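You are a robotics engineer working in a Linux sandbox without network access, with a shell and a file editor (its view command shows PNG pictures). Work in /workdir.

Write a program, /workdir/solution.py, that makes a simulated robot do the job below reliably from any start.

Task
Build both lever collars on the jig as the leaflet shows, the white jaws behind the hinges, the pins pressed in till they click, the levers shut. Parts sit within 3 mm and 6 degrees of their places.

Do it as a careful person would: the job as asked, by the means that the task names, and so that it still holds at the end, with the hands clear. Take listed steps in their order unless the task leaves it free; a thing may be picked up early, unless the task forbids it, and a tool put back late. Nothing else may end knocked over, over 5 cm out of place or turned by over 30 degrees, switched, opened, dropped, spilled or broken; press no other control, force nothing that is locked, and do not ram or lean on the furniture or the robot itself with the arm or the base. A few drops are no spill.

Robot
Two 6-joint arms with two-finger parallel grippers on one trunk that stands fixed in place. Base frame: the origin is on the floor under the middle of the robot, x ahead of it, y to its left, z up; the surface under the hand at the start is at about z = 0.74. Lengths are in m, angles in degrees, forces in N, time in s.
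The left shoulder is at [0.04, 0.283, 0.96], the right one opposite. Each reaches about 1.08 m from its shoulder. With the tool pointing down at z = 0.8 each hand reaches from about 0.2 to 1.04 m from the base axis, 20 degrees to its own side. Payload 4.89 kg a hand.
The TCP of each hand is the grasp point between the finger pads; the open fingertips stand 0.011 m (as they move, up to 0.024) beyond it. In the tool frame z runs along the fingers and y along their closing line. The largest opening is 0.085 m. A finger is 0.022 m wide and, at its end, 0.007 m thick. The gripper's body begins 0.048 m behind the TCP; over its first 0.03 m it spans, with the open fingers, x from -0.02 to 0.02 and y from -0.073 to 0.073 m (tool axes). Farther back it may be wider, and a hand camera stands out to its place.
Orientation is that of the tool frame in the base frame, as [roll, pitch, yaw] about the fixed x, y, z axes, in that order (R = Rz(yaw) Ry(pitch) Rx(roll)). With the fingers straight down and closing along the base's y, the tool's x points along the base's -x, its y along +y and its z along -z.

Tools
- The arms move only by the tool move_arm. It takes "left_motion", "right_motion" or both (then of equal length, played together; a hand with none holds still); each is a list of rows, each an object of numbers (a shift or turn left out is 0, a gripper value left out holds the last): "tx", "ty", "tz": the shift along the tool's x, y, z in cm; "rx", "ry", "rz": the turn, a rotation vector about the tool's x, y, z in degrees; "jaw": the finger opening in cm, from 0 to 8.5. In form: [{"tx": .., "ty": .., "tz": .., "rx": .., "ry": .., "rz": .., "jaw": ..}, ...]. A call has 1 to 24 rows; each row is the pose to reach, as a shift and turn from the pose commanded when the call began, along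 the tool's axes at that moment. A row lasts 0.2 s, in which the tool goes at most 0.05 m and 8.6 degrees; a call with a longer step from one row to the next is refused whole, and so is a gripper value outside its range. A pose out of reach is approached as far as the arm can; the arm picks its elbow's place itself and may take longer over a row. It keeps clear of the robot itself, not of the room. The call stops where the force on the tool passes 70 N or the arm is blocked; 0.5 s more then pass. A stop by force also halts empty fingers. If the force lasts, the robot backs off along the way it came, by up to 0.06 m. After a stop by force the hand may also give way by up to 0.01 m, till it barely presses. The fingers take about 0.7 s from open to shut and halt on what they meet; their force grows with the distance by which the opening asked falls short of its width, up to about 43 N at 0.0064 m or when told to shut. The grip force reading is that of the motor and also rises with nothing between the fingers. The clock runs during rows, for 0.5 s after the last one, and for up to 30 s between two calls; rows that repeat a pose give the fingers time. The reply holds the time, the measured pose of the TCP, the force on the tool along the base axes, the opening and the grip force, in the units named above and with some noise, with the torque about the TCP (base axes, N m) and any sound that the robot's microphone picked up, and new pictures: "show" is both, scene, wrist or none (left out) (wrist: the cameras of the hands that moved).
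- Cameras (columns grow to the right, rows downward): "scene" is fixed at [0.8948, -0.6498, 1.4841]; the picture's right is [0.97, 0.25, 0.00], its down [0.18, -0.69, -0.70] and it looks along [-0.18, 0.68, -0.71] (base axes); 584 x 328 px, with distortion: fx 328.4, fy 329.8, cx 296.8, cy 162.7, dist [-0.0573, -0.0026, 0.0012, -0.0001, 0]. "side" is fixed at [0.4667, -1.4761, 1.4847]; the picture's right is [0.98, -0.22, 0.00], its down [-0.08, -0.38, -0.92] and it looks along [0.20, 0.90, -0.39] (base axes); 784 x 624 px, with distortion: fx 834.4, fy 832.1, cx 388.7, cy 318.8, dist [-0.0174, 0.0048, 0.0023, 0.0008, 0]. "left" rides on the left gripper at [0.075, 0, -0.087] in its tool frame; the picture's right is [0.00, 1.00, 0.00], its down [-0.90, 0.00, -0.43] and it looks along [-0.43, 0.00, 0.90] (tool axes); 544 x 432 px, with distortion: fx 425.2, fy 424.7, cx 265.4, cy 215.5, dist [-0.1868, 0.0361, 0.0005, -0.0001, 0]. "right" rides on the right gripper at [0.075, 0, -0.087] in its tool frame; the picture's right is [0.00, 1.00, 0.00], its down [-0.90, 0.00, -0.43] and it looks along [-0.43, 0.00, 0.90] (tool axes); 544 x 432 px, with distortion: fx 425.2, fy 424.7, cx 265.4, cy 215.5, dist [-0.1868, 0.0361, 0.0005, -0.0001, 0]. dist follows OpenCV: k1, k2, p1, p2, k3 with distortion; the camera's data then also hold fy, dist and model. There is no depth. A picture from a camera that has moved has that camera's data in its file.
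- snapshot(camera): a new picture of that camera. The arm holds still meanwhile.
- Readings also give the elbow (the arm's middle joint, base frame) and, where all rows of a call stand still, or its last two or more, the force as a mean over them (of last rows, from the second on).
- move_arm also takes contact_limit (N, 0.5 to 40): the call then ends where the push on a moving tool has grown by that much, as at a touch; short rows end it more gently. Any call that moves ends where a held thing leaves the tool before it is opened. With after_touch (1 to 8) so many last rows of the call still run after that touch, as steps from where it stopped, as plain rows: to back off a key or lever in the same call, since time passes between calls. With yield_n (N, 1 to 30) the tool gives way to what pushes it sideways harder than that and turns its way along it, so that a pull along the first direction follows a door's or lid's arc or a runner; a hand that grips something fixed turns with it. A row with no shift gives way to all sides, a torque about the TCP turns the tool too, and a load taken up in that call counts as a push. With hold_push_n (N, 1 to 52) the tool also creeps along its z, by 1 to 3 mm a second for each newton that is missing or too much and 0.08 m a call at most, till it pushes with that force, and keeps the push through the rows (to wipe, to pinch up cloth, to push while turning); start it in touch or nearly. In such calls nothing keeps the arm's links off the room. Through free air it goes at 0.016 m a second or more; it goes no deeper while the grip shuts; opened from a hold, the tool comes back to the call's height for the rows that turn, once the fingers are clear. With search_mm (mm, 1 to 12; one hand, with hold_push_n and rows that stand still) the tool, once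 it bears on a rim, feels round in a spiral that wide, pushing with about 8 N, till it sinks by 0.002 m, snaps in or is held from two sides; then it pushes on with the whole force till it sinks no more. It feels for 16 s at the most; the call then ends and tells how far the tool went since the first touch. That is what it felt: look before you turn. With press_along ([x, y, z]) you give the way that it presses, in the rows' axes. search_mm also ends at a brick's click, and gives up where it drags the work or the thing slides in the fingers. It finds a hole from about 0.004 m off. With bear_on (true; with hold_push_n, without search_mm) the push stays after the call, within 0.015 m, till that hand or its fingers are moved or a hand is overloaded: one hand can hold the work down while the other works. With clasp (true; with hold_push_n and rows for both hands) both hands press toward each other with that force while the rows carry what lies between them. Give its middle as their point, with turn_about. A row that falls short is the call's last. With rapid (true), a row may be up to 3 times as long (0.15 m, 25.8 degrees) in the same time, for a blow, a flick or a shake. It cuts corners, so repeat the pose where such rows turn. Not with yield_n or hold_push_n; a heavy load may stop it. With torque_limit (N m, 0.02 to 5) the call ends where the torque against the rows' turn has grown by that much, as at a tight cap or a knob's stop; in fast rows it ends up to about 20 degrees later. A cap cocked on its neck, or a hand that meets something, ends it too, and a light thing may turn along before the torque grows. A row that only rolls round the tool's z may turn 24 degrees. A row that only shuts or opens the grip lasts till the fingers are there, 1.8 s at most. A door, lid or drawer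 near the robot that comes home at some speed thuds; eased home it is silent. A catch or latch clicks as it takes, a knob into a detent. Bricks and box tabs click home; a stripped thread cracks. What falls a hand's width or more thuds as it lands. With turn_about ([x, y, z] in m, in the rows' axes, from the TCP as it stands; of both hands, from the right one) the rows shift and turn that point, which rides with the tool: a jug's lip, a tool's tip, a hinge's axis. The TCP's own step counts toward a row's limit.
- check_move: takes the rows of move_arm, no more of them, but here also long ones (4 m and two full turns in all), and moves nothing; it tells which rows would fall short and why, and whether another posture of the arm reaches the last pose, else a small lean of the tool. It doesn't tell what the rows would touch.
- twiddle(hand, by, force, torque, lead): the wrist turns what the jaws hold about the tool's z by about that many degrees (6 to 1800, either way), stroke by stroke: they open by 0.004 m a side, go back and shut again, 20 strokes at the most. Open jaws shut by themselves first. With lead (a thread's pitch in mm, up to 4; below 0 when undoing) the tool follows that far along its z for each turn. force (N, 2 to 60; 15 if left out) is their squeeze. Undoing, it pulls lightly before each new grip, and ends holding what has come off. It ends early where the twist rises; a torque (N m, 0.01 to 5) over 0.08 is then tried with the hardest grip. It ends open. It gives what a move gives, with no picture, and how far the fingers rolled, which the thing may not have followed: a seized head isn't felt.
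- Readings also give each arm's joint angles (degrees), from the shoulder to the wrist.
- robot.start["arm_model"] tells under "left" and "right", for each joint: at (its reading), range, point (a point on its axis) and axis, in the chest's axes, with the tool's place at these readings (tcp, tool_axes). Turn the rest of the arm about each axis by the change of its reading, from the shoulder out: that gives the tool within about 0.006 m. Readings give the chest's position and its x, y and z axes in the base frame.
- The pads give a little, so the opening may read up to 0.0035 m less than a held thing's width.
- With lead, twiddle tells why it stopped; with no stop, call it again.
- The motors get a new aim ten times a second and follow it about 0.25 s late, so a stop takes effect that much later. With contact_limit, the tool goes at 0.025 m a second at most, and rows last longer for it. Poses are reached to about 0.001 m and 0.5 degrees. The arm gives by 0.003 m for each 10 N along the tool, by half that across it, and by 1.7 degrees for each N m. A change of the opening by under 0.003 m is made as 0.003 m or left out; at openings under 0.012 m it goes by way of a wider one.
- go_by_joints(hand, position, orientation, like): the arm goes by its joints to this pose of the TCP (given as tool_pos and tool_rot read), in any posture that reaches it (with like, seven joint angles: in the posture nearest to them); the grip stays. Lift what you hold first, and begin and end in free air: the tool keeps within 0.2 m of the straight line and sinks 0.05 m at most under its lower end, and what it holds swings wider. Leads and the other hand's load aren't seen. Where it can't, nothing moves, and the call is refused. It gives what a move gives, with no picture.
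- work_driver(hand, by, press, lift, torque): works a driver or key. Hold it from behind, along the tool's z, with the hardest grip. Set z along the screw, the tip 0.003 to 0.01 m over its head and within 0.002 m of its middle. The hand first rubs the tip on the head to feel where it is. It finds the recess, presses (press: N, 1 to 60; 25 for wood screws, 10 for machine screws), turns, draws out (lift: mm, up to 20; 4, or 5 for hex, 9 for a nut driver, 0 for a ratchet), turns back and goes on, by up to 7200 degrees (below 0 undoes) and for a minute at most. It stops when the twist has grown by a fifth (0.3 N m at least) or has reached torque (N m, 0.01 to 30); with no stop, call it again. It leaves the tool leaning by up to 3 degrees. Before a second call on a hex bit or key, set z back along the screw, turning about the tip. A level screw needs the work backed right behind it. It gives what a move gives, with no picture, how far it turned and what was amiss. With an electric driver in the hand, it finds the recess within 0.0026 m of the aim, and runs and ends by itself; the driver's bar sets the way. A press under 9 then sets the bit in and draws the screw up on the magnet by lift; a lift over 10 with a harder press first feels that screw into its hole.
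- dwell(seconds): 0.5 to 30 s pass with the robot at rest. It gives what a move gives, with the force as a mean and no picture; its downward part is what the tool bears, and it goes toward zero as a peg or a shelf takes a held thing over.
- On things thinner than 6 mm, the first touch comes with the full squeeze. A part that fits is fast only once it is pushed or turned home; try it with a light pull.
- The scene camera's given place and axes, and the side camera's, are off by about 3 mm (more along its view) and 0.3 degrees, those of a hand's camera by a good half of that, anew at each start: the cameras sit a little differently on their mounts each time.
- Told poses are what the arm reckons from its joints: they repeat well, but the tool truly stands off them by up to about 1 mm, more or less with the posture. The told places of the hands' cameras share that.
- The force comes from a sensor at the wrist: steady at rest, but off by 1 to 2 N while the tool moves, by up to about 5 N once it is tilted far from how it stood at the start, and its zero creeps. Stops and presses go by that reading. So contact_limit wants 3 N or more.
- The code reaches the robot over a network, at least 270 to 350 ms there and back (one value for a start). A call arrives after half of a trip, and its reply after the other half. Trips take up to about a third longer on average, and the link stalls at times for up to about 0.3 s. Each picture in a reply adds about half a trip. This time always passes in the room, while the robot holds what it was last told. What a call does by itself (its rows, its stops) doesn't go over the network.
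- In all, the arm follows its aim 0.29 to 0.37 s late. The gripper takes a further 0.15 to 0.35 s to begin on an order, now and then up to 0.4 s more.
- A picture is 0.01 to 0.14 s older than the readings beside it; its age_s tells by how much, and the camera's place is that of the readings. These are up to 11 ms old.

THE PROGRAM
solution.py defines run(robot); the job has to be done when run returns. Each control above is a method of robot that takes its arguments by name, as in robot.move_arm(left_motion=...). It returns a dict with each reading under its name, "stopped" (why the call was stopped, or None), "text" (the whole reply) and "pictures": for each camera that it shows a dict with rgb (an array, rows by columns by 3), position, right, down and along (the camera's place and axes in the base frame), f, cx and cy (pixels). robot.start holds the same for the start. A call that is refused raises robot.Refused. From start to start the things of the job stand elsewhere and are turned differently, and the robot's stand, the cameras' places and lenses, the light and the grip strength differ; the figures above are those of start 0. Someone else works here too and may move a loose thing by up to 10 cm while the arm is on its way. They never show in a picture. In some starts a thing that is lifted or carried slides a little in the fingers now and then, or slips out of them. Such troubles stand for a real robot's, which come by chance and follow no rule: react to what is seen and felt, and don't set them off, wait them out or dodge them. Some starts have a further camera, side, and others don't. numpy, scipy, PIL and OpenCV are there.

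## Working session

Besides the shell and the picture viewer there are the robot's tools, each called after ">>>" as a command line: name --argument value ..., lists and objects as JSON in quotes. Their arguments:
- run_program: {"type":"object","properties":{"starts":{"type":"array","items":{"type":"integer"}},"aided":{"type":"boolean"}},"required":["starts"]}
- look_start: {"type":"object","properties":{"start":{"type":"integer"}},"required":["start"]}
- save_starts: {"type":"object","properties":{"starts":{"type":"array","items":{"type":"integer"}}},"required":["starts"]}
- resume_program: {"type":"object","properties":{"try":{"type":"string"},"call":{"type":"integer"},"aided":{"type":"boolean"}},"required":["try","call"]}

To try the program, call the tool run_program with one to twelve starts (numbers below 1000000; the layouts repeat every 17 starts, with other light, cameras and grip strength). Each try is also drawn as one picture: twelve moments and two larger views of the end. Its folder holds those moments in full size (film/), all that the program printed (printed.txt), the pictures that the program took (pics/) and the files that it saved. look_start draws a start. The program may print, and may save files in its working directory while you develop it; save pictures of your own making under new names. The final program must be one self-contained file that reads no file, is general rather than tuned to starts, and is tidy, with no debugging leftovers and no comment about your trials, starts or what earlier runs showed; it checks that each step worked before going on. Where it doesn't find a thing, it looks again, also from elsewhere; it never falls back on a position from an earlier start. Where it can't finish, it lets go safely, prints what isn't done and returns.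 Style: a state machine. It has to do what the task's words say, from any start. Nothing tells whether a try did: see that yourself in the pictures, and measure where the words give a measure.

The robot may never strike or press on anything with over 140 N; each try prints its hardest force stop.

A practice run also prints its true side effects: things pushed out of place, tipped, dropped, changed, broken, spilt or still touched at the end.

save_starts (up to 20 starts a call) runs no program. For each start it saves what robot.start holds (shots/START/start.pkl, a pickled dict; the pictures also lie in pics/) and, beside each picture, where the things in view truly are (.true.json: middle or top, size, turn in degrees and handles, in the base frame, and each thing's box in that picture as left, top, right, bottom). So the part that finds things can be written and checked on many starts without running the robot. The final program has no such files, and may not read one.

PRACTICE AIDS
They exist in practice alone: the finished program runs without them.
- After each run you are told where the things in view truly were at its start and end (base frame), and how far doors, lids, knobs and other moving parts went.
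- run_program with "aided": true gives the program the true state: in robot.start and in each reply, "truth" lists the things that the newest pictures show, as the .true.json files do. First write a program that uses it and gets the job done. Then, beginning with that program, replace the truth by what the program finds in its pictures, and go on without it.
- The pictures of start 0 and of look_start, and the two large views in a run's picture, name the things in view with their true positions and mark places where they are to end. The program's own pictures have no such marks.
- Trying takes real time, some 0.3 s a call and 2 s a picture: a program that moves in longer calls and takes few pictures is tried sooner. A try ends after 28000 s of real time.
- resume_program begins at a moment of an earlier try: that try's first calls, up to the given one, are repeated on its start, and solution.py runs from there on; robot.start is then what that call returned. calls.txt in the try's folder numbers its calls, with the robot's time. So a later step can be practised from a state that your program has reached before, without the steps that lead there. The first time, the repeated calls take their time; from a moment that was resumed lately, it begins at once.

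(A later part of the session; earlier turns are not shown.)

```bash
cd /workdir && wc -l src/*.py && cat /tmp/pin.txt | tail -80
```

```text
  209 src/a_geometry.py
  251 src/b_parts.py
  230 src/c_vision.py
  140 src/d_arm.py
   81 src/e_world.py
  258 src/f_find.py
  131 src/g_plan.py
  680 src/h_job.py
 1980 total
start38 45 pin r135 old None | new None 16s
start38 51 pin r135 old b0.32 e3.2 t84/84 | new b0.36 e10.0 t84/84 15s
start38 58 pin r25 old b0.51 e0.0 t84/84 | new b0.51 e0.0 t84/84 2s
start44 47 pin r135 old b0.71 e0.3 t84/84 | new b0.67 e0.6 t84/84 9s
start44 54 pin r25 old b0.65 e0.9 t84/84 | new b0.65 e0.9 t84/84 2s
start57 43 pin r135 old b0.64 e0.8 t84/84 | new b0.50 e1.4 t84/84 16s
start57 51 pin r25 old b0.58 e0.4 t84/84 | new b0.58 e0.4 t84/84 2s
start58 62 pin r135 old b0.40 e4.7 t84/84 | new b0.47 e1.9 t84/84 19s
start58 68 pin r25 old b0.61 e0.5 t84/84 | new b0.61 e0.5 t84/84 2s
start60 44 pin r135 old b0.79 e0.3 t84/84 | new b0.79 e0.3 t84/84 7s
start60 50 pin r25 old b0.65 e0.6 t84/84 | new b0.65 e0.6 t84/84 2s
start60 363 pin r135 old b0.49 e0.9 t84/84 | new b0.49 e1.0 t84/84 23s
start60 369 pin r25 old b0.51 e1.4 t79/84 | new b0.49 e0.9 t84/84 3s
start62 42 pin r135 old None | new b0.51 e1.9 t84/84 8s
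start62 47 pin r135 old b0.51 e1.1 t84/84 | new b0.51 e1.1 t84/84 10s
start62 54 pin r25 old b0.56 e0.8 t84/84 | new b0.57 e0.7 t84/84 2s
start62 355 pin r135 old b0.53 e1.0 t84/84 | new b0.34 e3.7 t72/84 15s
start62 362 pin r25 old b0.55 e0.7 t84/84 | new b0.56 e0.7 t84/84 2s
```

```bash
cd /workdir && cat src/h_job.py
```

```text
# ----------------------------------------------------------------------------
# The job, as a state machine.
# ----------------------------------------------------------------------------

LEVER_OPEN = turn(Z, -12)                        # how a lever stands until it is pinned
LEVER_BESIDE = shift(0.5, 19.5) @ turn(Z, -38)   # on the rib, before it slides between the lugs
# Heights over the seat: where a part enters, where it is surely in, where it is let go; and a step of search.
ENTRIES = {RING: (5, 2.7, -2, 1.4), PAD: (31, 25, 17, 0.7), JAW: (31, 25, 17, 0.7), PIN: (35, 25, 17, 1.3)}
SEARCH_PATTERN = np.r_[[(0, 0), (0, 0)], circle(1, 4), circle(1.7, 6, 45)]
SLIDE_GAPS = (0.55, 0.9, 0.3, 0.55, 1.2)         # between a sliding lever and the rib, try by try
PRESS_FORCES = {PIN: (15, 25, 35, 45, 52, 52), PAD: (8, 20), JAW: (8, 20)}
TRIES_PER_STEP, MOST_TROUBLES = 10, 60


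def note(*words):
    print(*words)


def raised(T, level):
    return shift(z=max(level - T[2, 3], 0)) @ T


def levelled(T, onto):
    """The pose T with the height and the tilt of `onto`."""
    return onto @ nudge(difference(onto, T) * (1, 1, 0, 0, 0, 1))


class Step:
    """One item of the leaflet: a part of some kind goes to its seat on the jig or on the ring of an earlier step.

    `after` are the steps that must be done first.  A step that `shuts` an earlier one turns that one's lever home.
    """

    def __init__(self, name, kind, local, on, after=(), shuts=None):
        self.name, self.kind, self.local, self.on, self.after, self.shuts = name, kind, local, on, after, shuts
        self.part, self.done, self.failures = None, False, 0

    @property
    def base(self):
        return self.on.part if isinstance(self.on, Step) else self.on

    @property
    def seat(self):
        return self.base.at @ self.local

    def error(self, at):
        """Shift and turn from the seat to a part's pose."""
        return min((difference(self.seat, at @ spin) for spin in self.kind.alike), key=lambda v: np.abs(v[3:]).sum())

    def engaged(self, part):
        """Whether the part is in its seat already, so that it is to be set right there."""
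        v = self.error(part.at)
        aside, above, tilt = {RING: (3, 2.5, 6), LEVER: (14, 3.5, 10), PIN: (2.5, 32, 9)}.get(self.kind, (2.5, 26, 9))
        return np.hypot(*v[:2]) < aside and -3.5 < v[2] < above and np.hypot(*v[3:5]) < tilt and -70 < v[5] < 15

    def sits(self):
        """Whether a ring or a lever is where the step is to bring it."""
        v = self.error(self.part.at)
        if self.kind is LEVER:
            return -2.5 < v[5] < 4.5 if self.shuts else np.hypot(*v[:2]) < 1.3 and -26 < v[5] < 4
        return np.hypot(*v[:2]) < 2.4 and abs(v[5]) < 3

    def stations(self, part):
        if self.kind is LEVER:
            return [self.seat @ LEVER_OPEN] + [self.seat @ LEVER_BESIDE] * (not self.engaged(part))
        return [self.seat @ shift(z=max(ENTRIES[self.kind][2], 0))]


def leaflet(jig):
    rings = [Step(f"ring {k + 1}", RING, boss, jig) for k, boss in enumerate(BOSSES)]
    jaws = [Step(f"jaw in {ring.name}", JAW, SLOTS[0], ring, [ring]) for ring in rings]
    pads = [Step(f"pad {k} in {ring.name}", PAD, SLOTS[k], ring, [ring]) for ring in rings for k in (1, 2, 3)]
    levers = [Step(f"lever of {ring.name}", LEVER, HINGE @ shift(z=LEDGE_HEIGHT), ring, [ring]) for ring in rings]
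    pins = [Step(f"pin of {lever.on.name}", PIN, HINGE @ shift(z=1), lever.on, [lever.on, lever]) for lever in levers]
    shuts = [Step(f"shutting the {lever.name}", LEVER, lever.local, lever.on, [lever.on, lever, pin], lever)
             for lever, pin in zip(levers, pins)]
    return rings + jaws + pads + levers + pins + shuts


class Job:
    """Each state is a method that returns the next one."""

    def __init__(self, robot):
        self.link = Link(robot)
        self.hands = self.left, self.right = Hand(self.link, "left"), Hand(self.link, "right")
        self.world = self.step = self.leg = self.held = self.picked_at = self.origin = None
        self.hand, self.steps, self.troubles, self.inspections = self.right, [], 0, 0

    def run(self):
        state = self.find_jig
        while state:
            try:
                state = state()
            except (Trouble, self.link.robot.Refused) as trouble:
                note("trouble:", trouble)
                self.troubles += 1
                if self.step:
                    self.step.failures += 1
                state = self.recover if self.troubles < MOST_TROUBLES + 5 else None
        undone = [step.name for step in self.steps if not step.done]
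        print("not done: " + ", ".join(undone or ["the whole job"]) if undone or not self.steps else "both collars are built")

    # -- moving and looking ---------------------------------------------------

    def go(self, *goals, **options):
        stopped = self.hand.move(*goals, **options)
        self.check_hold(stopped)
        if stopped:
            raise Trouble(stopped)

    def feel(self, *goals, limit=4.0, step=2.0):
        """Goes slowly through the goals.  Tells whether a touch ended the move."""
        stopped = self.hand.move(*goals, step=step, swing=2.5, contact_limit=limit)
        self.check_hold(stopped)
        return bool(stopped)

    def check_hold(self, stopped):
        part = self.held
        if part and (self.hand.opening < self.leg.grip.width - 3.5 or "left the tool" in (stopped or "")):
            self.held = None
            part.ride(None)
            if np.hypot(*self.step.error(part.at)[:2]) < 15:
                self.step.part = part    # it may have fallen into its seat
            else:
                part.lose(glimpsed=False)
            raise Trouble(f"the {part.kind.name} has left the fingers")

    def tool_for(self, at):
        """The tool's pose with the held part at this pose."""
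        return at @ inv(self.held.local)

    def clear_level(self, tools, jaw=None):
        """The lowest height of the tool at which it passes over everything with these poses."""
        gripper = Gripper(*sorted((self.hand.opening, self.hand.opening if jaw is None else jaw)))
        points = np.r_[gripper.fingers, gripper.body]
        if self.held:
            points = np.r_[points, apply(self.held.local, self.held.kind.skin[::3])]
        relief, tools = Relief(self.world, self.held), np.array(tools)
        placed = carried(tools, points)
        rise = np.maximum(relief.rise(placed, 10) + (14 if self.held else 9),
                          relief.rise(Posture(self.hand, tools).joints, 60) + 65)
        if apart(tools[0], tools[-1])[0] > 40:    # things may have been moved meanwhile
            rise = np.maximum(rise, self.world.board.at[2, 3] + 50 - placed[..., 2].min(-1))
        return (tools[:, 2, 3] + rise).max()

    def travel(self, goal, jaw=None):
        """Rises as far as needed, crosses over, and comes down to the goal."""
        hand = self.hand
        level = self.clear_level([hand.aim] + hand.between(hand.aim, goal, 10, 4), jaw) if self.world else 950
        if level > hand.aim[2, 3] + 1:
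            self.go(raised(hand.aim, level), step=25)
        for _ in range(3):
            self.go(raised(goal, level), jaw=jaw, step=30 if self.held else 45)
            if apart(hand.aim, raised(goal, level))[0] < 1.5:
                break
        if level > goal[2, 3] + 0.5:
            self.go(goal, step=15)
        hand.parked = False
        if np.any(np.array(apart(hand.aim, goal)) > (3, 1.5)):
            raise Trouble("the arm fell short")

    def park(self):
        if not self.hand.parked:
            self.travel(upright((520, 360 * self.hand.side, 1020)), 85)
            self.hand.parked = True

    def use(self, hand):
        """Only one hand is over the work at a time."""
        if hand is not self.hand:
            self.park()
            self.hand = hand

    def views_of(self, points, distance, count, hands=None, earlier=()):
        """Looks at these points from several sides, all with one hand."""
        views = []
        for _ in range(count):
            hand, tool = vantage(hands or self.hands, self.world, np.reshape(points, (-1, 3)), distance, [*earlier, *views])
            self.use(hand)
            self.travel(tool, 85)
            views.append(hand.look())
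            hands = [hand]
        return views

    def look_from_above(self, height=45):
        """Rises from where the tool is, opens the fingers and looks."""
        aim = self.hand.aim
        self.go(raised(aim, max(aim[2, 3] + height, self.clear_level([aim], 85))), step=15)
        return self.hand.look(85)

    def sight(self, part, views, spread, guess=None, **options):
        return Sighting(part.kind, part.at if guess is None else guess, views, self.world.things(part), spread, **options)

    def refresh_base(self, views):
        """Measures anew where the jig and the step's ring stand."""
        jig, base = self.world.jig, self.step.base
        for part in dict.fromkeys((jig, base)):
            sighting = self.sight(part, views, (2, 2, 0.4, 0.05, 0.05, 0.5 if part is jig else 4), reaches=(12, 7, 4, 2.5, 2))
            if sighting.belief > 0.3:
                part.at = levelled(sighting.at, part.at)
            elif part is base and sighting.views:
                jig.lose()
                for step in self.step.after[:1]:
                    step.done = False
                raise Trouble(f"the {part.kind.name} is not where it was")

    def refresh_held(self, view):
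        """Measures where the held part sits in the fingers; it may have slid down."""
        part, closing = self.held, self.hand.tool[:3, 1]
        level = unit(cross(closing, Z))
        turned = np.linalg.norm(cross(self.hand.tool[2, :3], self.picked_at[2, :3]))
        spread = (0.5 + turned, 0.3, 2, 0.2, 0.3 + turned, 1.0 if part.kind is LEVER else 0.3)
        tries = [self.sight(part, [view], spread, shift(z=-slide) @ part.at, reaches=(6, 3, 2), axes=np.c_[level, cross(Z, level), Z])
                 for slide in (0, 3.5, 7, 10.5)]
        best = max(tries, key=lambda s: s.belief - 0.008 * apart(s.at, part.at)[0])
        if best.belief > 0.25:
            part.at = best.at

    def let_go(self):
        part, self.held = self.held, None
        part.ride(None)
        self.hand.grip(self.leg.grip.opening)

    # -- states: getting to know the work place -------------------------------

    def find_jig(self):
        """Looks for the jig in the first pictures, and then from above, sweeping the table if need be."""
        for hand in self.hands:
            self.hand = hand
            self.park()
        first = sight_jig([View(picture) for picture in self.link.robot.start["pictures"].values()])
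        places = [(x, y) for x in (720, 860) for y in (-100, 150, -350, 400)]
        for x, y in ([first.at[:2, 3]] if first else []) + places:
            self.use(self.left if y > 100 else self.right)
            self.travel(upright((min(x - 110, 700), y, 1030)), 85)
            jig = sight_jig([self.hand.look()])
            if jig and jig.belief > 0.35 and jig.shown > 0.6:
                self.world = World(jig.at)
                self.steps = leaflet(self.world.jig)
                return self.survey
        return self.finish

    def survey(self):
        """Calibrates both hand cameras on the jig, and looks over both ends of the board."""
        world, views = self.world, {}
        for hand in (self.right, self.left):
            hand.mount = np.zeros(6)
            near = self.views_of(apply(world.jig.at, (0, 25 * hand.side, 0)), 210, 3, [hand])
            hand.mount, world.jig.at, score = calibrate(near, world.jig.at, [])
            if score < 0.45:
                raise Trouble("the jig can't be measured")
            places = [(0, -245)] if hand is self.right else [(0, 210), (0, 370)]
            views[hand] = [view for x, y in places for view in self.views_of(apply(world.board.at, (x, y, 0)), 320, 2, [hand])]
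        world.board.at = world.jig.at @ inv(JIG_ON_BOARD)
        board = self.sight(world.board, views[self.right] + views[self.left], (5, 5, 0.2, 0.02, 0.02, 2))
        world.board.at = plumb(board.at)
        world.parts = []
        for place in RACK_PLACES:
            self.add([PAD, JAW], world.board.at @ place, views[self.right], (1.5, 4, 0.3, 0.05, 0.05, 2))
        for x, y in HOLDERS:
            self.add([PIN], world.board.at @ shift(x, y), views[self.right], (1, 1, 0.3, 0.05, 0.05, 0.05))
        for kind, count, home in ((RING, 2, (0, 290)), (LEVER, 2, (0, 290)), (JAW, 2, (-56, -245)), (PAD, 6, (-56, -245)),
                                  (PIN, 2, (50, -235))):
            for _ in range(count - sum(part.kind is kind for part in world.parts)):
                part = Part(kind, world.board.at @ shift(*home), known=False)
                world.parts.append(part)
                sighting = search(world, kind, views[self.left], part.middle, 250) if home[1] > 0 else None
                if sighting:
                    part.at, part.known = sighting.at, sighting.belief > 0.5 and sighting.at[2, 2] > 0.999
                    part.glimpsed = True
        return self.locate

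    def add(self, kinds, at, views, spread):
        """Takes note of the part that stands at this place of a rack or holder, if one does."""
        best = max((Sighting(kind, at, views, self.world.things(), spread, (5, 3, 2)) for kind in kinds), key=lambda s: s.belief)
        if best.belief > 0.2:
            self.world.parts.append(Part(best.kind, best.at))

    def locate(self):
        """Finds the jig and every part whose place isn't known."""
        world = self.world
        if not world.jig.known:
            self.find_jig_again()
        for part in list(world.parts):
            if not part.known and not self.hunt(part):
                note(f"a {part.kind.name} can't be found")
                world.parts.remove(part)
        return self.choose

    def find_jig_again(self):
        """Looks for the jig, with all that is on it, where it was and wherever something blue is seen."""
        world, jig, earlier = self.world, self.world.jig, []
        last = jig.at
        for distance in (300, 380, 450):
            views = self.views_of(last[:3, 3], distance, 2, earlier=earlier)
            earlier += views
            for guess in [last] + [levelled(at, last) for view in views for at in jig_guesses(view)]:
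                jig.at = guess
                riders = [part for part in world.parts if part.base]
                sighting = Sighting(JIG, guess, views, riders, (15, 15, 0.3, 0.05, 0.05, 8), (14, 9, 5, 3))
                if sighting.belief > 0.4 and sighting.shown > 0.5:
                    jig.at, jig.known = levelled(sighting.at, last), True
                    return
            jig.at = last
        raise Trouble("the jig can't be seen")

    def hunt(self, part):
        """Looks for a part ever farther from where it was, and makes sure of it from close by."""
< truncated lines 310-364 >
...ep.failures - 1, 0)
        legs = [Leg(self.world, self.hands, part, step.stations(part), whim=whim) for part in parts]
        self.leg = min(legs, key=lambda leg: leg.cost + np.linalg.norm(leg.part.middle - step.seat[:3, 3]) / 300)
        if self.leg.cost > REGRASP + 4 and not step.engaged(self.leg.part):
            self.leg = min((Leg(self.world, self.hands, part, step.stations(part), True, whim) for part in parts[:2]),
                           key=lambda leg: leg.cost)
        if not np.isfinite(self.leg.cost):
            self.leg.part.lose()
            raise Trouble(f"no way to take the {step.kind.name}")
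        return self.approach

    def approach(self):
        """Hovers over the part and measures its place once more."""
        leg, part = self.leg, self.leg.part
        self.use(leg.hand)
        tool = part.at @ leg.spin @ leg.tool
        self.travel(raised(tool, max(tool[2, 3] + 50, self.clear_level([tool], 85))), 85)
        views, spread = [self.hand.look()], (2, 2, 0.3, 0.2, 0.2, 0.05 if part.kind is PIN and part.at[2, 2] > 0.99 else 4)
        sighting = self.sight(part, views, spread, reaches=(10, 6, 3, 2))
        if part.kind in (PAD, JAW):
            turned = self.sight(part, views, spread, sighting.at @ part.kind.rivals[0], reaches=(4, 2))
            sighting = turned if turned.belief > sighting.belief + 0.15 and abs(part.at[2, 2]) > 0.9 else sighting
        if sighting.belief < 0.25:
            part.lose(glimpsed=False)
            raise Trouble(f"the {part.kind.name} is not where it was")
        change, part.at = apart(part.at, sighting.at), sighting.at
        return self.pick if change[0] < 4 and change[1] < 10 else self.plan

    def pick(self):
        leg, part, hand = self.leg, self.leg.part, self.hand
        tool = part.at @ leg.spin @ leg.tool
        closing = tool[:3, 1]
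        up = unit(Z - closing * closing[2])
        top = np.max(apply(part.at, part.shape.corners) @ up)
        over = max(top - apply(tool, leg.grip.gripper.fingers).dot(up).min() + 4, 8)
        self.go(pose(up * max(hand.aim[2, 3] - tool[2, 3], over)) @ tool, jaw=leg.grip.opening)
        touched = self.feel(pose(up * over) @ tool, limit=5, step=5) or self.feel(tool, step=3)
        if touched and apart(hand.tool, tool)[0] < 2.5:
            self.go(shift(z=0.7) @ hand.tool)
        elif touched:
            part.lose()
            raise Trouble(f"the fingers met something on the way to the {part.kind.name}")
        if abs(hand.grip(0) - leg.grip.width) > 3:
            hand.grip(leg.grip.opening)
            part.lose()
            raise Trouble(f"the fingers missed the {part.kind.name}")
        part.at = part.at @ leg.spin
        self.held, self.picked_at, self.origin = part, hand.tool, part.at
        part.ride(hand)
        part.local[1, 3] = inv(leg.tool)[1, 3]
        if part is self.step.part:
            return self.align
        return self.set_down if leg.via is not None else self.slide_in if part.kind is LEVER else self.insert

    def set_down(self):
        """Stands the part where it can be taken in a better way."""
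        part, via = self.held, self.leg.via
        self.travel(self.tool_for(shift(z=14) @ via))
        self.refresh_held(self.hand.look())
        self.go(self.tool_for(shift(z=8) @ via))
        if self.feel(self.tool_for(shift(z=-4) @ via), limit=3.5, step=1.5):
            self.go(shift(z=0.3) @ self.hand.tool)
        self.let_go()
        self.step.failures += 0.5
        sighting = self.sight(part, [self.look_from_above()], UPRIGHT, via, reaches=(12, 7, 4, 2))
        part.at = sighting.at
        if sighting.belief < 0.45:
            part.lose()
        return self.locate

    def insert(self):
        """Lowers a ring, pad, jaw or pin straight into its seat, trying round about if it is blocked."""
        step, part = self.step, self.held
        mouth, inside, release, pitch = ENTRIES[part.kind]

        def tool_at(height, offset=(0, 0)):
            return self.tool_for(step.seat @ shift(*offset, height) @ self.leg.goal_spin)

        self.travel(tool_at(mouth + 12))
        for attempt, offset in enumerate(pitch * SEARCH_PATTERN):
            if attempt in (0, 1, 6):
                view = self.hand.look()
                self.refresh_base([view])
                self.refresh_held(view)
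            self.go(tool_at(mouth + 4, offset), step=8)
            touched = self.feel(tool_at(release, offset), limit=5)
            height = step.error(part.at)[2]
            if height < inside:
                break
            if touched and abs(height - mouth) < 3:
                part.at = shift(z=mouth - height) @ part.at
            self.go(tool_at(mouth + 4, offset), step=8)
        else:
            for earlier in step.after:
                earlier.done = False
            raise Trouble(f"the {part.kind.name} doesn't go in")
        if touched and part.kind is RING:
            self.go(shift(z=0.3) @ self.hand.tool)
        self.let_go()
        step.part = part
        return self.check

    def slide_in(self):
        """Stands a lever's barrel on the rib, which is as high as the lower lug, and slides it between the lugs."""
        step, part = self.step, self.held

        def tool_at(place, height):
            return self.tool_for(step.seat @ shift(z=height) @ place)

        outside = shift(8, 6) @ LEVER_BESIDE
        way = [LEVER_BESIDE @ nudge(t * difference(LEVER_BESIDE, LEVER_OPEN)) for t in np.linspace(0, 1, 4)]
        self.travel(tool_at(outside, 6))
        for gap in SLIDE_GAPS:
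            view = self.hand.look()
            self.refresh_base([view])
            self.refresh_held(view)
            self.go(tool_at(outside, 4.5), tool_at(LEVER_BESIDE, 4.5), step=5)
            if self.feel(tool_at(LEVER_BESIDE, -3.5), limit=3.5, step=0.8):
                part.at = shift(z=-step.error(part.at)[2]) @ part.at
                self.go(tool_at(LEVER_BESIDE, gap))
                path = [tool_at(place, gap) for place in way]
                self.feel(*path[1:], limit=3.5)
                self.refresh_base([self.hand.look()])
                if np.hypot(*step.error(part.at)[:2]) < 4:
                    return self.align
                self.feel(path[0], limit=6)
            self.go(tool_at(outside, 6), step=5)
        raise Trouble("the lever doesn't go between the lugs")

    def align(self):
        """Sets a held ring right on its boss, or a held lever under the pin's hole, and lets it go."""
        step, part = self.step, self.held
        goal = LEVER_OPEN if part.kind is LEVER else np.eye(4)
        if part is step.part:
            view = self.hand.look()
            self.refresh_base([view])
            self.refresh_held(view)
        for _ in range(3):
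            now = levelled(part.at, step.seat)
            if np.all(np.array(apart(now, step.seat @ goal)) < (0.6, 1.5)):
                break
            self.feel(step.seat @ goal @ inv(now) @ self.hand.tool, limit=3.5, step=1)
            self.refresh_base([self.hand.look()])
        self.let_go()
        step.part = part
        return self.check

    # -- states: checking, pressing, shutting ---------------------------------

    def measure(self, step, views):
        """Tells whether a step's part is seen in its seat, and takes note of how it lies there."""
        part, at = step.part, step.seat
        if part.kind in (PAD, JAW):
            others = self.world.things(part)
            seen = any(slot_filled(Thing(part.shape, at @ shift(-play)), views, others) for play in (0, 1.5))
        elif part.kind is PIN:
            best = max((self.sight(part, views, (0.5, 0.5, 2, 1, 1, 0.05), at @ shift(z=height), reaches=(5, 3, 2))
                        for height in range(0, 31, 6)), key=lambda s: s.belief)
            seen, at = best.belief > 0.25, best.at
        else:
            guesses = [at @ turn(Z, -angle) for angle in (0, 12, 24, 36)] if step.shuts else [levelled(part.at, at)]
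            play = 0.5 if step.shuts else 2
            best = max((self.sight(part, views, (play, play, 0.3, 0.3, 0.3, 5), guess, reaches=(10, 6, 3, 2))
                        for guess in guesses), key=lambda s: s.belief)
            seen, at = best.belief > 0.25, levelled(best.at, at)
        if seen:
            part.at = at
            part.ride(step.base)
        return seen

    def check(self):
        """Looks at the part that has just been let go."""
        views = [self.look_from_above()]
        self.refresh_base(views)
        return self.verdict if self.measure(self.step, views) else self.check_again

    def check_again(self):
        """Looks at the step's seat from two sides."""
        step, part = self.step, self.step.part
        skin = part.kind.skin[part.kind.skin[:, 2] > part.kind.skin[:, 2].max() - 1]
        views = self.views_of(apply(step.seat, skin[::len(skin) // 12]), 190, 2)
        self.refresh_base(views)
        if self.measure(step, views) and step.engaged(part):
            return self.verdict
        if step.shuts:
            raise Trouble("the pinned lever can't be seen")
        self.give_up_on(part)

    def give_up_on(self, part):
        """A part is not in its seat after all, and has to be found and fitted anew."""
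        for step in self.steps:
            if step.part is part:
                step.part, step.done = None, False
        part.ride(None)
        part.lose(glimpsed=False)
        raise Trouble(f"the {part.kind.name} is not in its seat")

    def verdict(self):
        step = self.step
        if step.kind in PRESS_FORCES:
            return self.press
        step.done = step.sits()
        step.failures += not step.done
        if step.done or step.failures >= TRIES_PER_STEP:
            return self.choose
        return self.shut if step.shuts else self.plan

    def press(self):
        """Feels with the closed fingertips how far a pin, pad or jaw is in, and presses it home."""
        step, part, is_pin = self.step, self.step.part, self.step.kind is PIN
        top = step.seat @ shift(z=part.shape.corners[:, 2].max() + fingertip(0))
        tools = np.array([top @ turn(Z, yaw) @ DOWN for yaw in range(0, 360, 30 if is_pin else 180)])
        hand, k = easiest(self.hands, shift(z=3) @ tools, SHUT_GRIPPER, Relief(self.world, part))
        self.use(hand)
        home, clicked = tools[k], False
        self.travel(shift(z=36 if is_pin else 24) @ home, 0)
        hand.grip(0)
        touched = self.feel(shift(z=-4 if is_pin else 1.2) @ home, step=3)
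        for force in PRESS_FORCES[part.kind]:
            if clicked or not touched or (not is_pin and hand.tool[2, 3] < home[2, 3] + 1.8):
                break
            clicked = "heard" in hand.play([hand.aim] * 8, hold_push_n=force)["text"]
        proud = hand.tool[2, 3] - home[2, 3]
        self.go(shift(z=25 if touched else 5) @ hand.aim, step=12)
        if is_pin and not touched:
            self.give_up_on(part)
        if proud > 2 and not clicked:
            raise Trouble(f"the {part.kind.name} doesn't go home")
        part.at, step.done = step.seat, is_pin
        return self.choose if is_pin else self.square

    def square(self):
        """Pushes a pad or jaw flat against the back of its slot with the side of the closed fingers."""
        step = self.step
        turned = pose(axes=(inv(step.seat) @ self.hand.aim)[:3, :3])
        against = step.seat @ shift(-3.2 - 11, 0, 8 + fingertip(0)) @ turned
        before = pose(-7 * step.seat[:3, 0]) @ against
        self.go(raised(before, self.hand.aim[2, 3]), step=10)
        if not self.feel(before, step=4):
            self.feel(against, limit=3, step=1.5)
        self.go(raised(before, self.hand.aim[2, 3]), shift(z=35) @ before, step=10)
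        step.done = True
        return self.choose

    def shut(self):
        """Swings a pinned lever home with the side of the closed fingers."""
        step, part = self.step, self.step.part

        def sweep(side, margin=7):
            """The tool's poses on the way, with its x along or against the lever's outward normal."""
            finger = shift(-28.5, 50.6, 12) @ turn(Z, 37) @ shift(11, 0, fingertip(0)) @ turn(Z, 90 + 90 * side) @ DOWN
            angles = np.linspace(min(step.error(part.at)[5], 0) - margin, min(step.failures - 0.7, 3), 5)
            return [step.seat @ turn(Z, angle) @ finger for angle in angles]

        hand, k = easiest(self.hands, [sweep(side) for side in (1, -1)], SHUT_GRIPPER, Relief(self.world, part))
        self.use(hand)
        self.travel(shift(z=50) @ sweep((1, -1)[k])[0], 85)
        views = [hand.look()]
        self.refresh_base(views)
        if not self.measure(step, views):
            return self.check_again
        path = sweep((1, -1)[k])
        self.go(shift(z=50) @ path[0], jaw=0)
        hand.grip(0)
        if self.feel(path[0], step=4):
            raise Trouble("the fingers met something beside the lever")
        self.feel(*path[1:], limit=3.5)
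        self.go(path[1], step=5)
        return self.check

    def inspect(self):
        """Looks both collars over, and takes up again what is amiss."""
        self.inspections += 1
        if self.inspections > 3:
            return self.finish
        amiss = []
        for ring in (step for step in self.steps if step.kind is RING and step.done):
            self.step = ring
            views = self.views_of(apply(ring.seat, (15, 10, 25)), 220, 3)
            self.refresh_base(views)
            amiss += [step for step in self.steps if ring in (step, step.on) and step.done
                      and (step.kind is not LEVER or step.shuts)
                      and not (self.measure(step, views) and (step.kind in PRESS_FORCES or step.sits()))]
        for step in amiss:
            note("amiss:", step.name)
            step.done = False
        return self.choose if amiss else self.finish

    # -- states: getting out of trouble, and ending ---------------------------

    def recover(self):
        """Frees the hand: a held part is left in its seat, or put back, or lowered where it is."""
        part, hand = self.held, self.hand
        hand.aim = hand.tool
        if part and not self.step.engaged(part):
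            if self.leg.via is not self.origin:
                self.leg.via = self.origin
                return self.set_down
            self.feel(shift(z=self.world.table - apply(part.at, part.shape.corners)[:, 2].min()) @ hand.aim, step=4)
        if part:
            self.let_go()
            part.lose()
        if self.world:
            self.go(raised(hand.aim, self.clear_level([hand.aim], 85)), step=12)
        if self.troubles >= MOST_TROUBLES:
            return self.finish
        return self.find_jig if not self.world else self.locate if self.world.parts else self.survey

    def finish(self):
        self.step = None
        for hand in (self.hand, *self.hands):
            self.hand = hand
            self.park()


def run(robot):
    Job(robot).run()
```

```bash
cd /workdir && sed -n 305,368p src/h_job.py
```

```text
            jig.at = last
        raise Trouble("the jig can't be seen")

    def hunt(self, part):
        """Looks for a part ever farther from where it was, and makes sure of it from close by."""
        world, kind, last = self.world, part.kind, part.middle * (1, 1, 0) + (0, 0, self.world.board.at[2, 3])
        far = 340 if kind in (RING, LEVER) else 270
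        around = [last + 170 * flat(angle) for angle in range(90, 450, 60)]
        board = sorted(apply(world.board.at, spread_over((-80, -400, 0), (80, 400, 0), (2, 5, 1))),
                       key=lambda p: np.linalg.norm(p - last))
        if part.glimpsed and self.examine(part):
            return True
        earlier = []
        for centre in [last, last] + [p for p in around + board if world.in_work_area(p)]:
            try:
                views = self.views_of(centre, far, 2, earlier=earlier[-2:])
            except Trouble:
                continue
            earlier += views
            sighting = search(world, kind, views, centre, 0.5 * far)
            if sighting:
                part.at = sighting.at
                if self.examine(part):
                    return True
        return False

    def examine(self, part):
        part.glimpsed = False
        points = apply(part.at, part.kind.skin[::len(part.kind.skin) // 25])
        views = self.views_of(points, 150 + part.kind.radius, 3)
        sighting = search(self.world, part.kind, views, part.middle, 25)
        if sighting:
            part.at, part.known = sighting.at, True
        return part.known

    # -- states: fitting one part ---------------------------------------------

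    def choose(self):
        """Takes the next step of the leaflet that can be done."""
        def possible(step):
            return (not step.done and step.failures < TRIES_PER_STEP and all(s.done for s in step.after)
                    and (step.shuts or step.part or self.loose(step.kind)))

        self.step = step = next(filter(possible, self.steps), None)
        if not step:
            return self.inspect
        note("step:", step.name)
        if step.shuts:
            step.part = step.shuts.part
            return self.shut
        step.part = step.part or next(filter(step.engaged, self.loose(step.kind)), None)
        return self.check_again if step.part else self.plan

    def loose(self, kind):
        return [p for p in self.world.parts if p.kind is kind and not any(step.part is p for step in self.steps)]

    def plan(self):
        step = self.step
        parts = [step.part] if step.part else self.loose(step.kind)
        whim = 0.7 * max(step.failures - 1, 0)
        legs = [Leg(self.world, self.hands, part, step.stations(part), whim=whim) for part in parts]
        self.leg = min(legs, key=lambda leg: leg.cost + np.linalg.norm(leg.part.middle - step.seat[:3, 3]) / 300)
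        if self.leg.cost > REGRASP + 4 and not step.engaged(self.leg.part):
            self.leg = min((Leg(self.world, self.hands, part, step.stations(part), True, whim) for part in parts[:2]),
```

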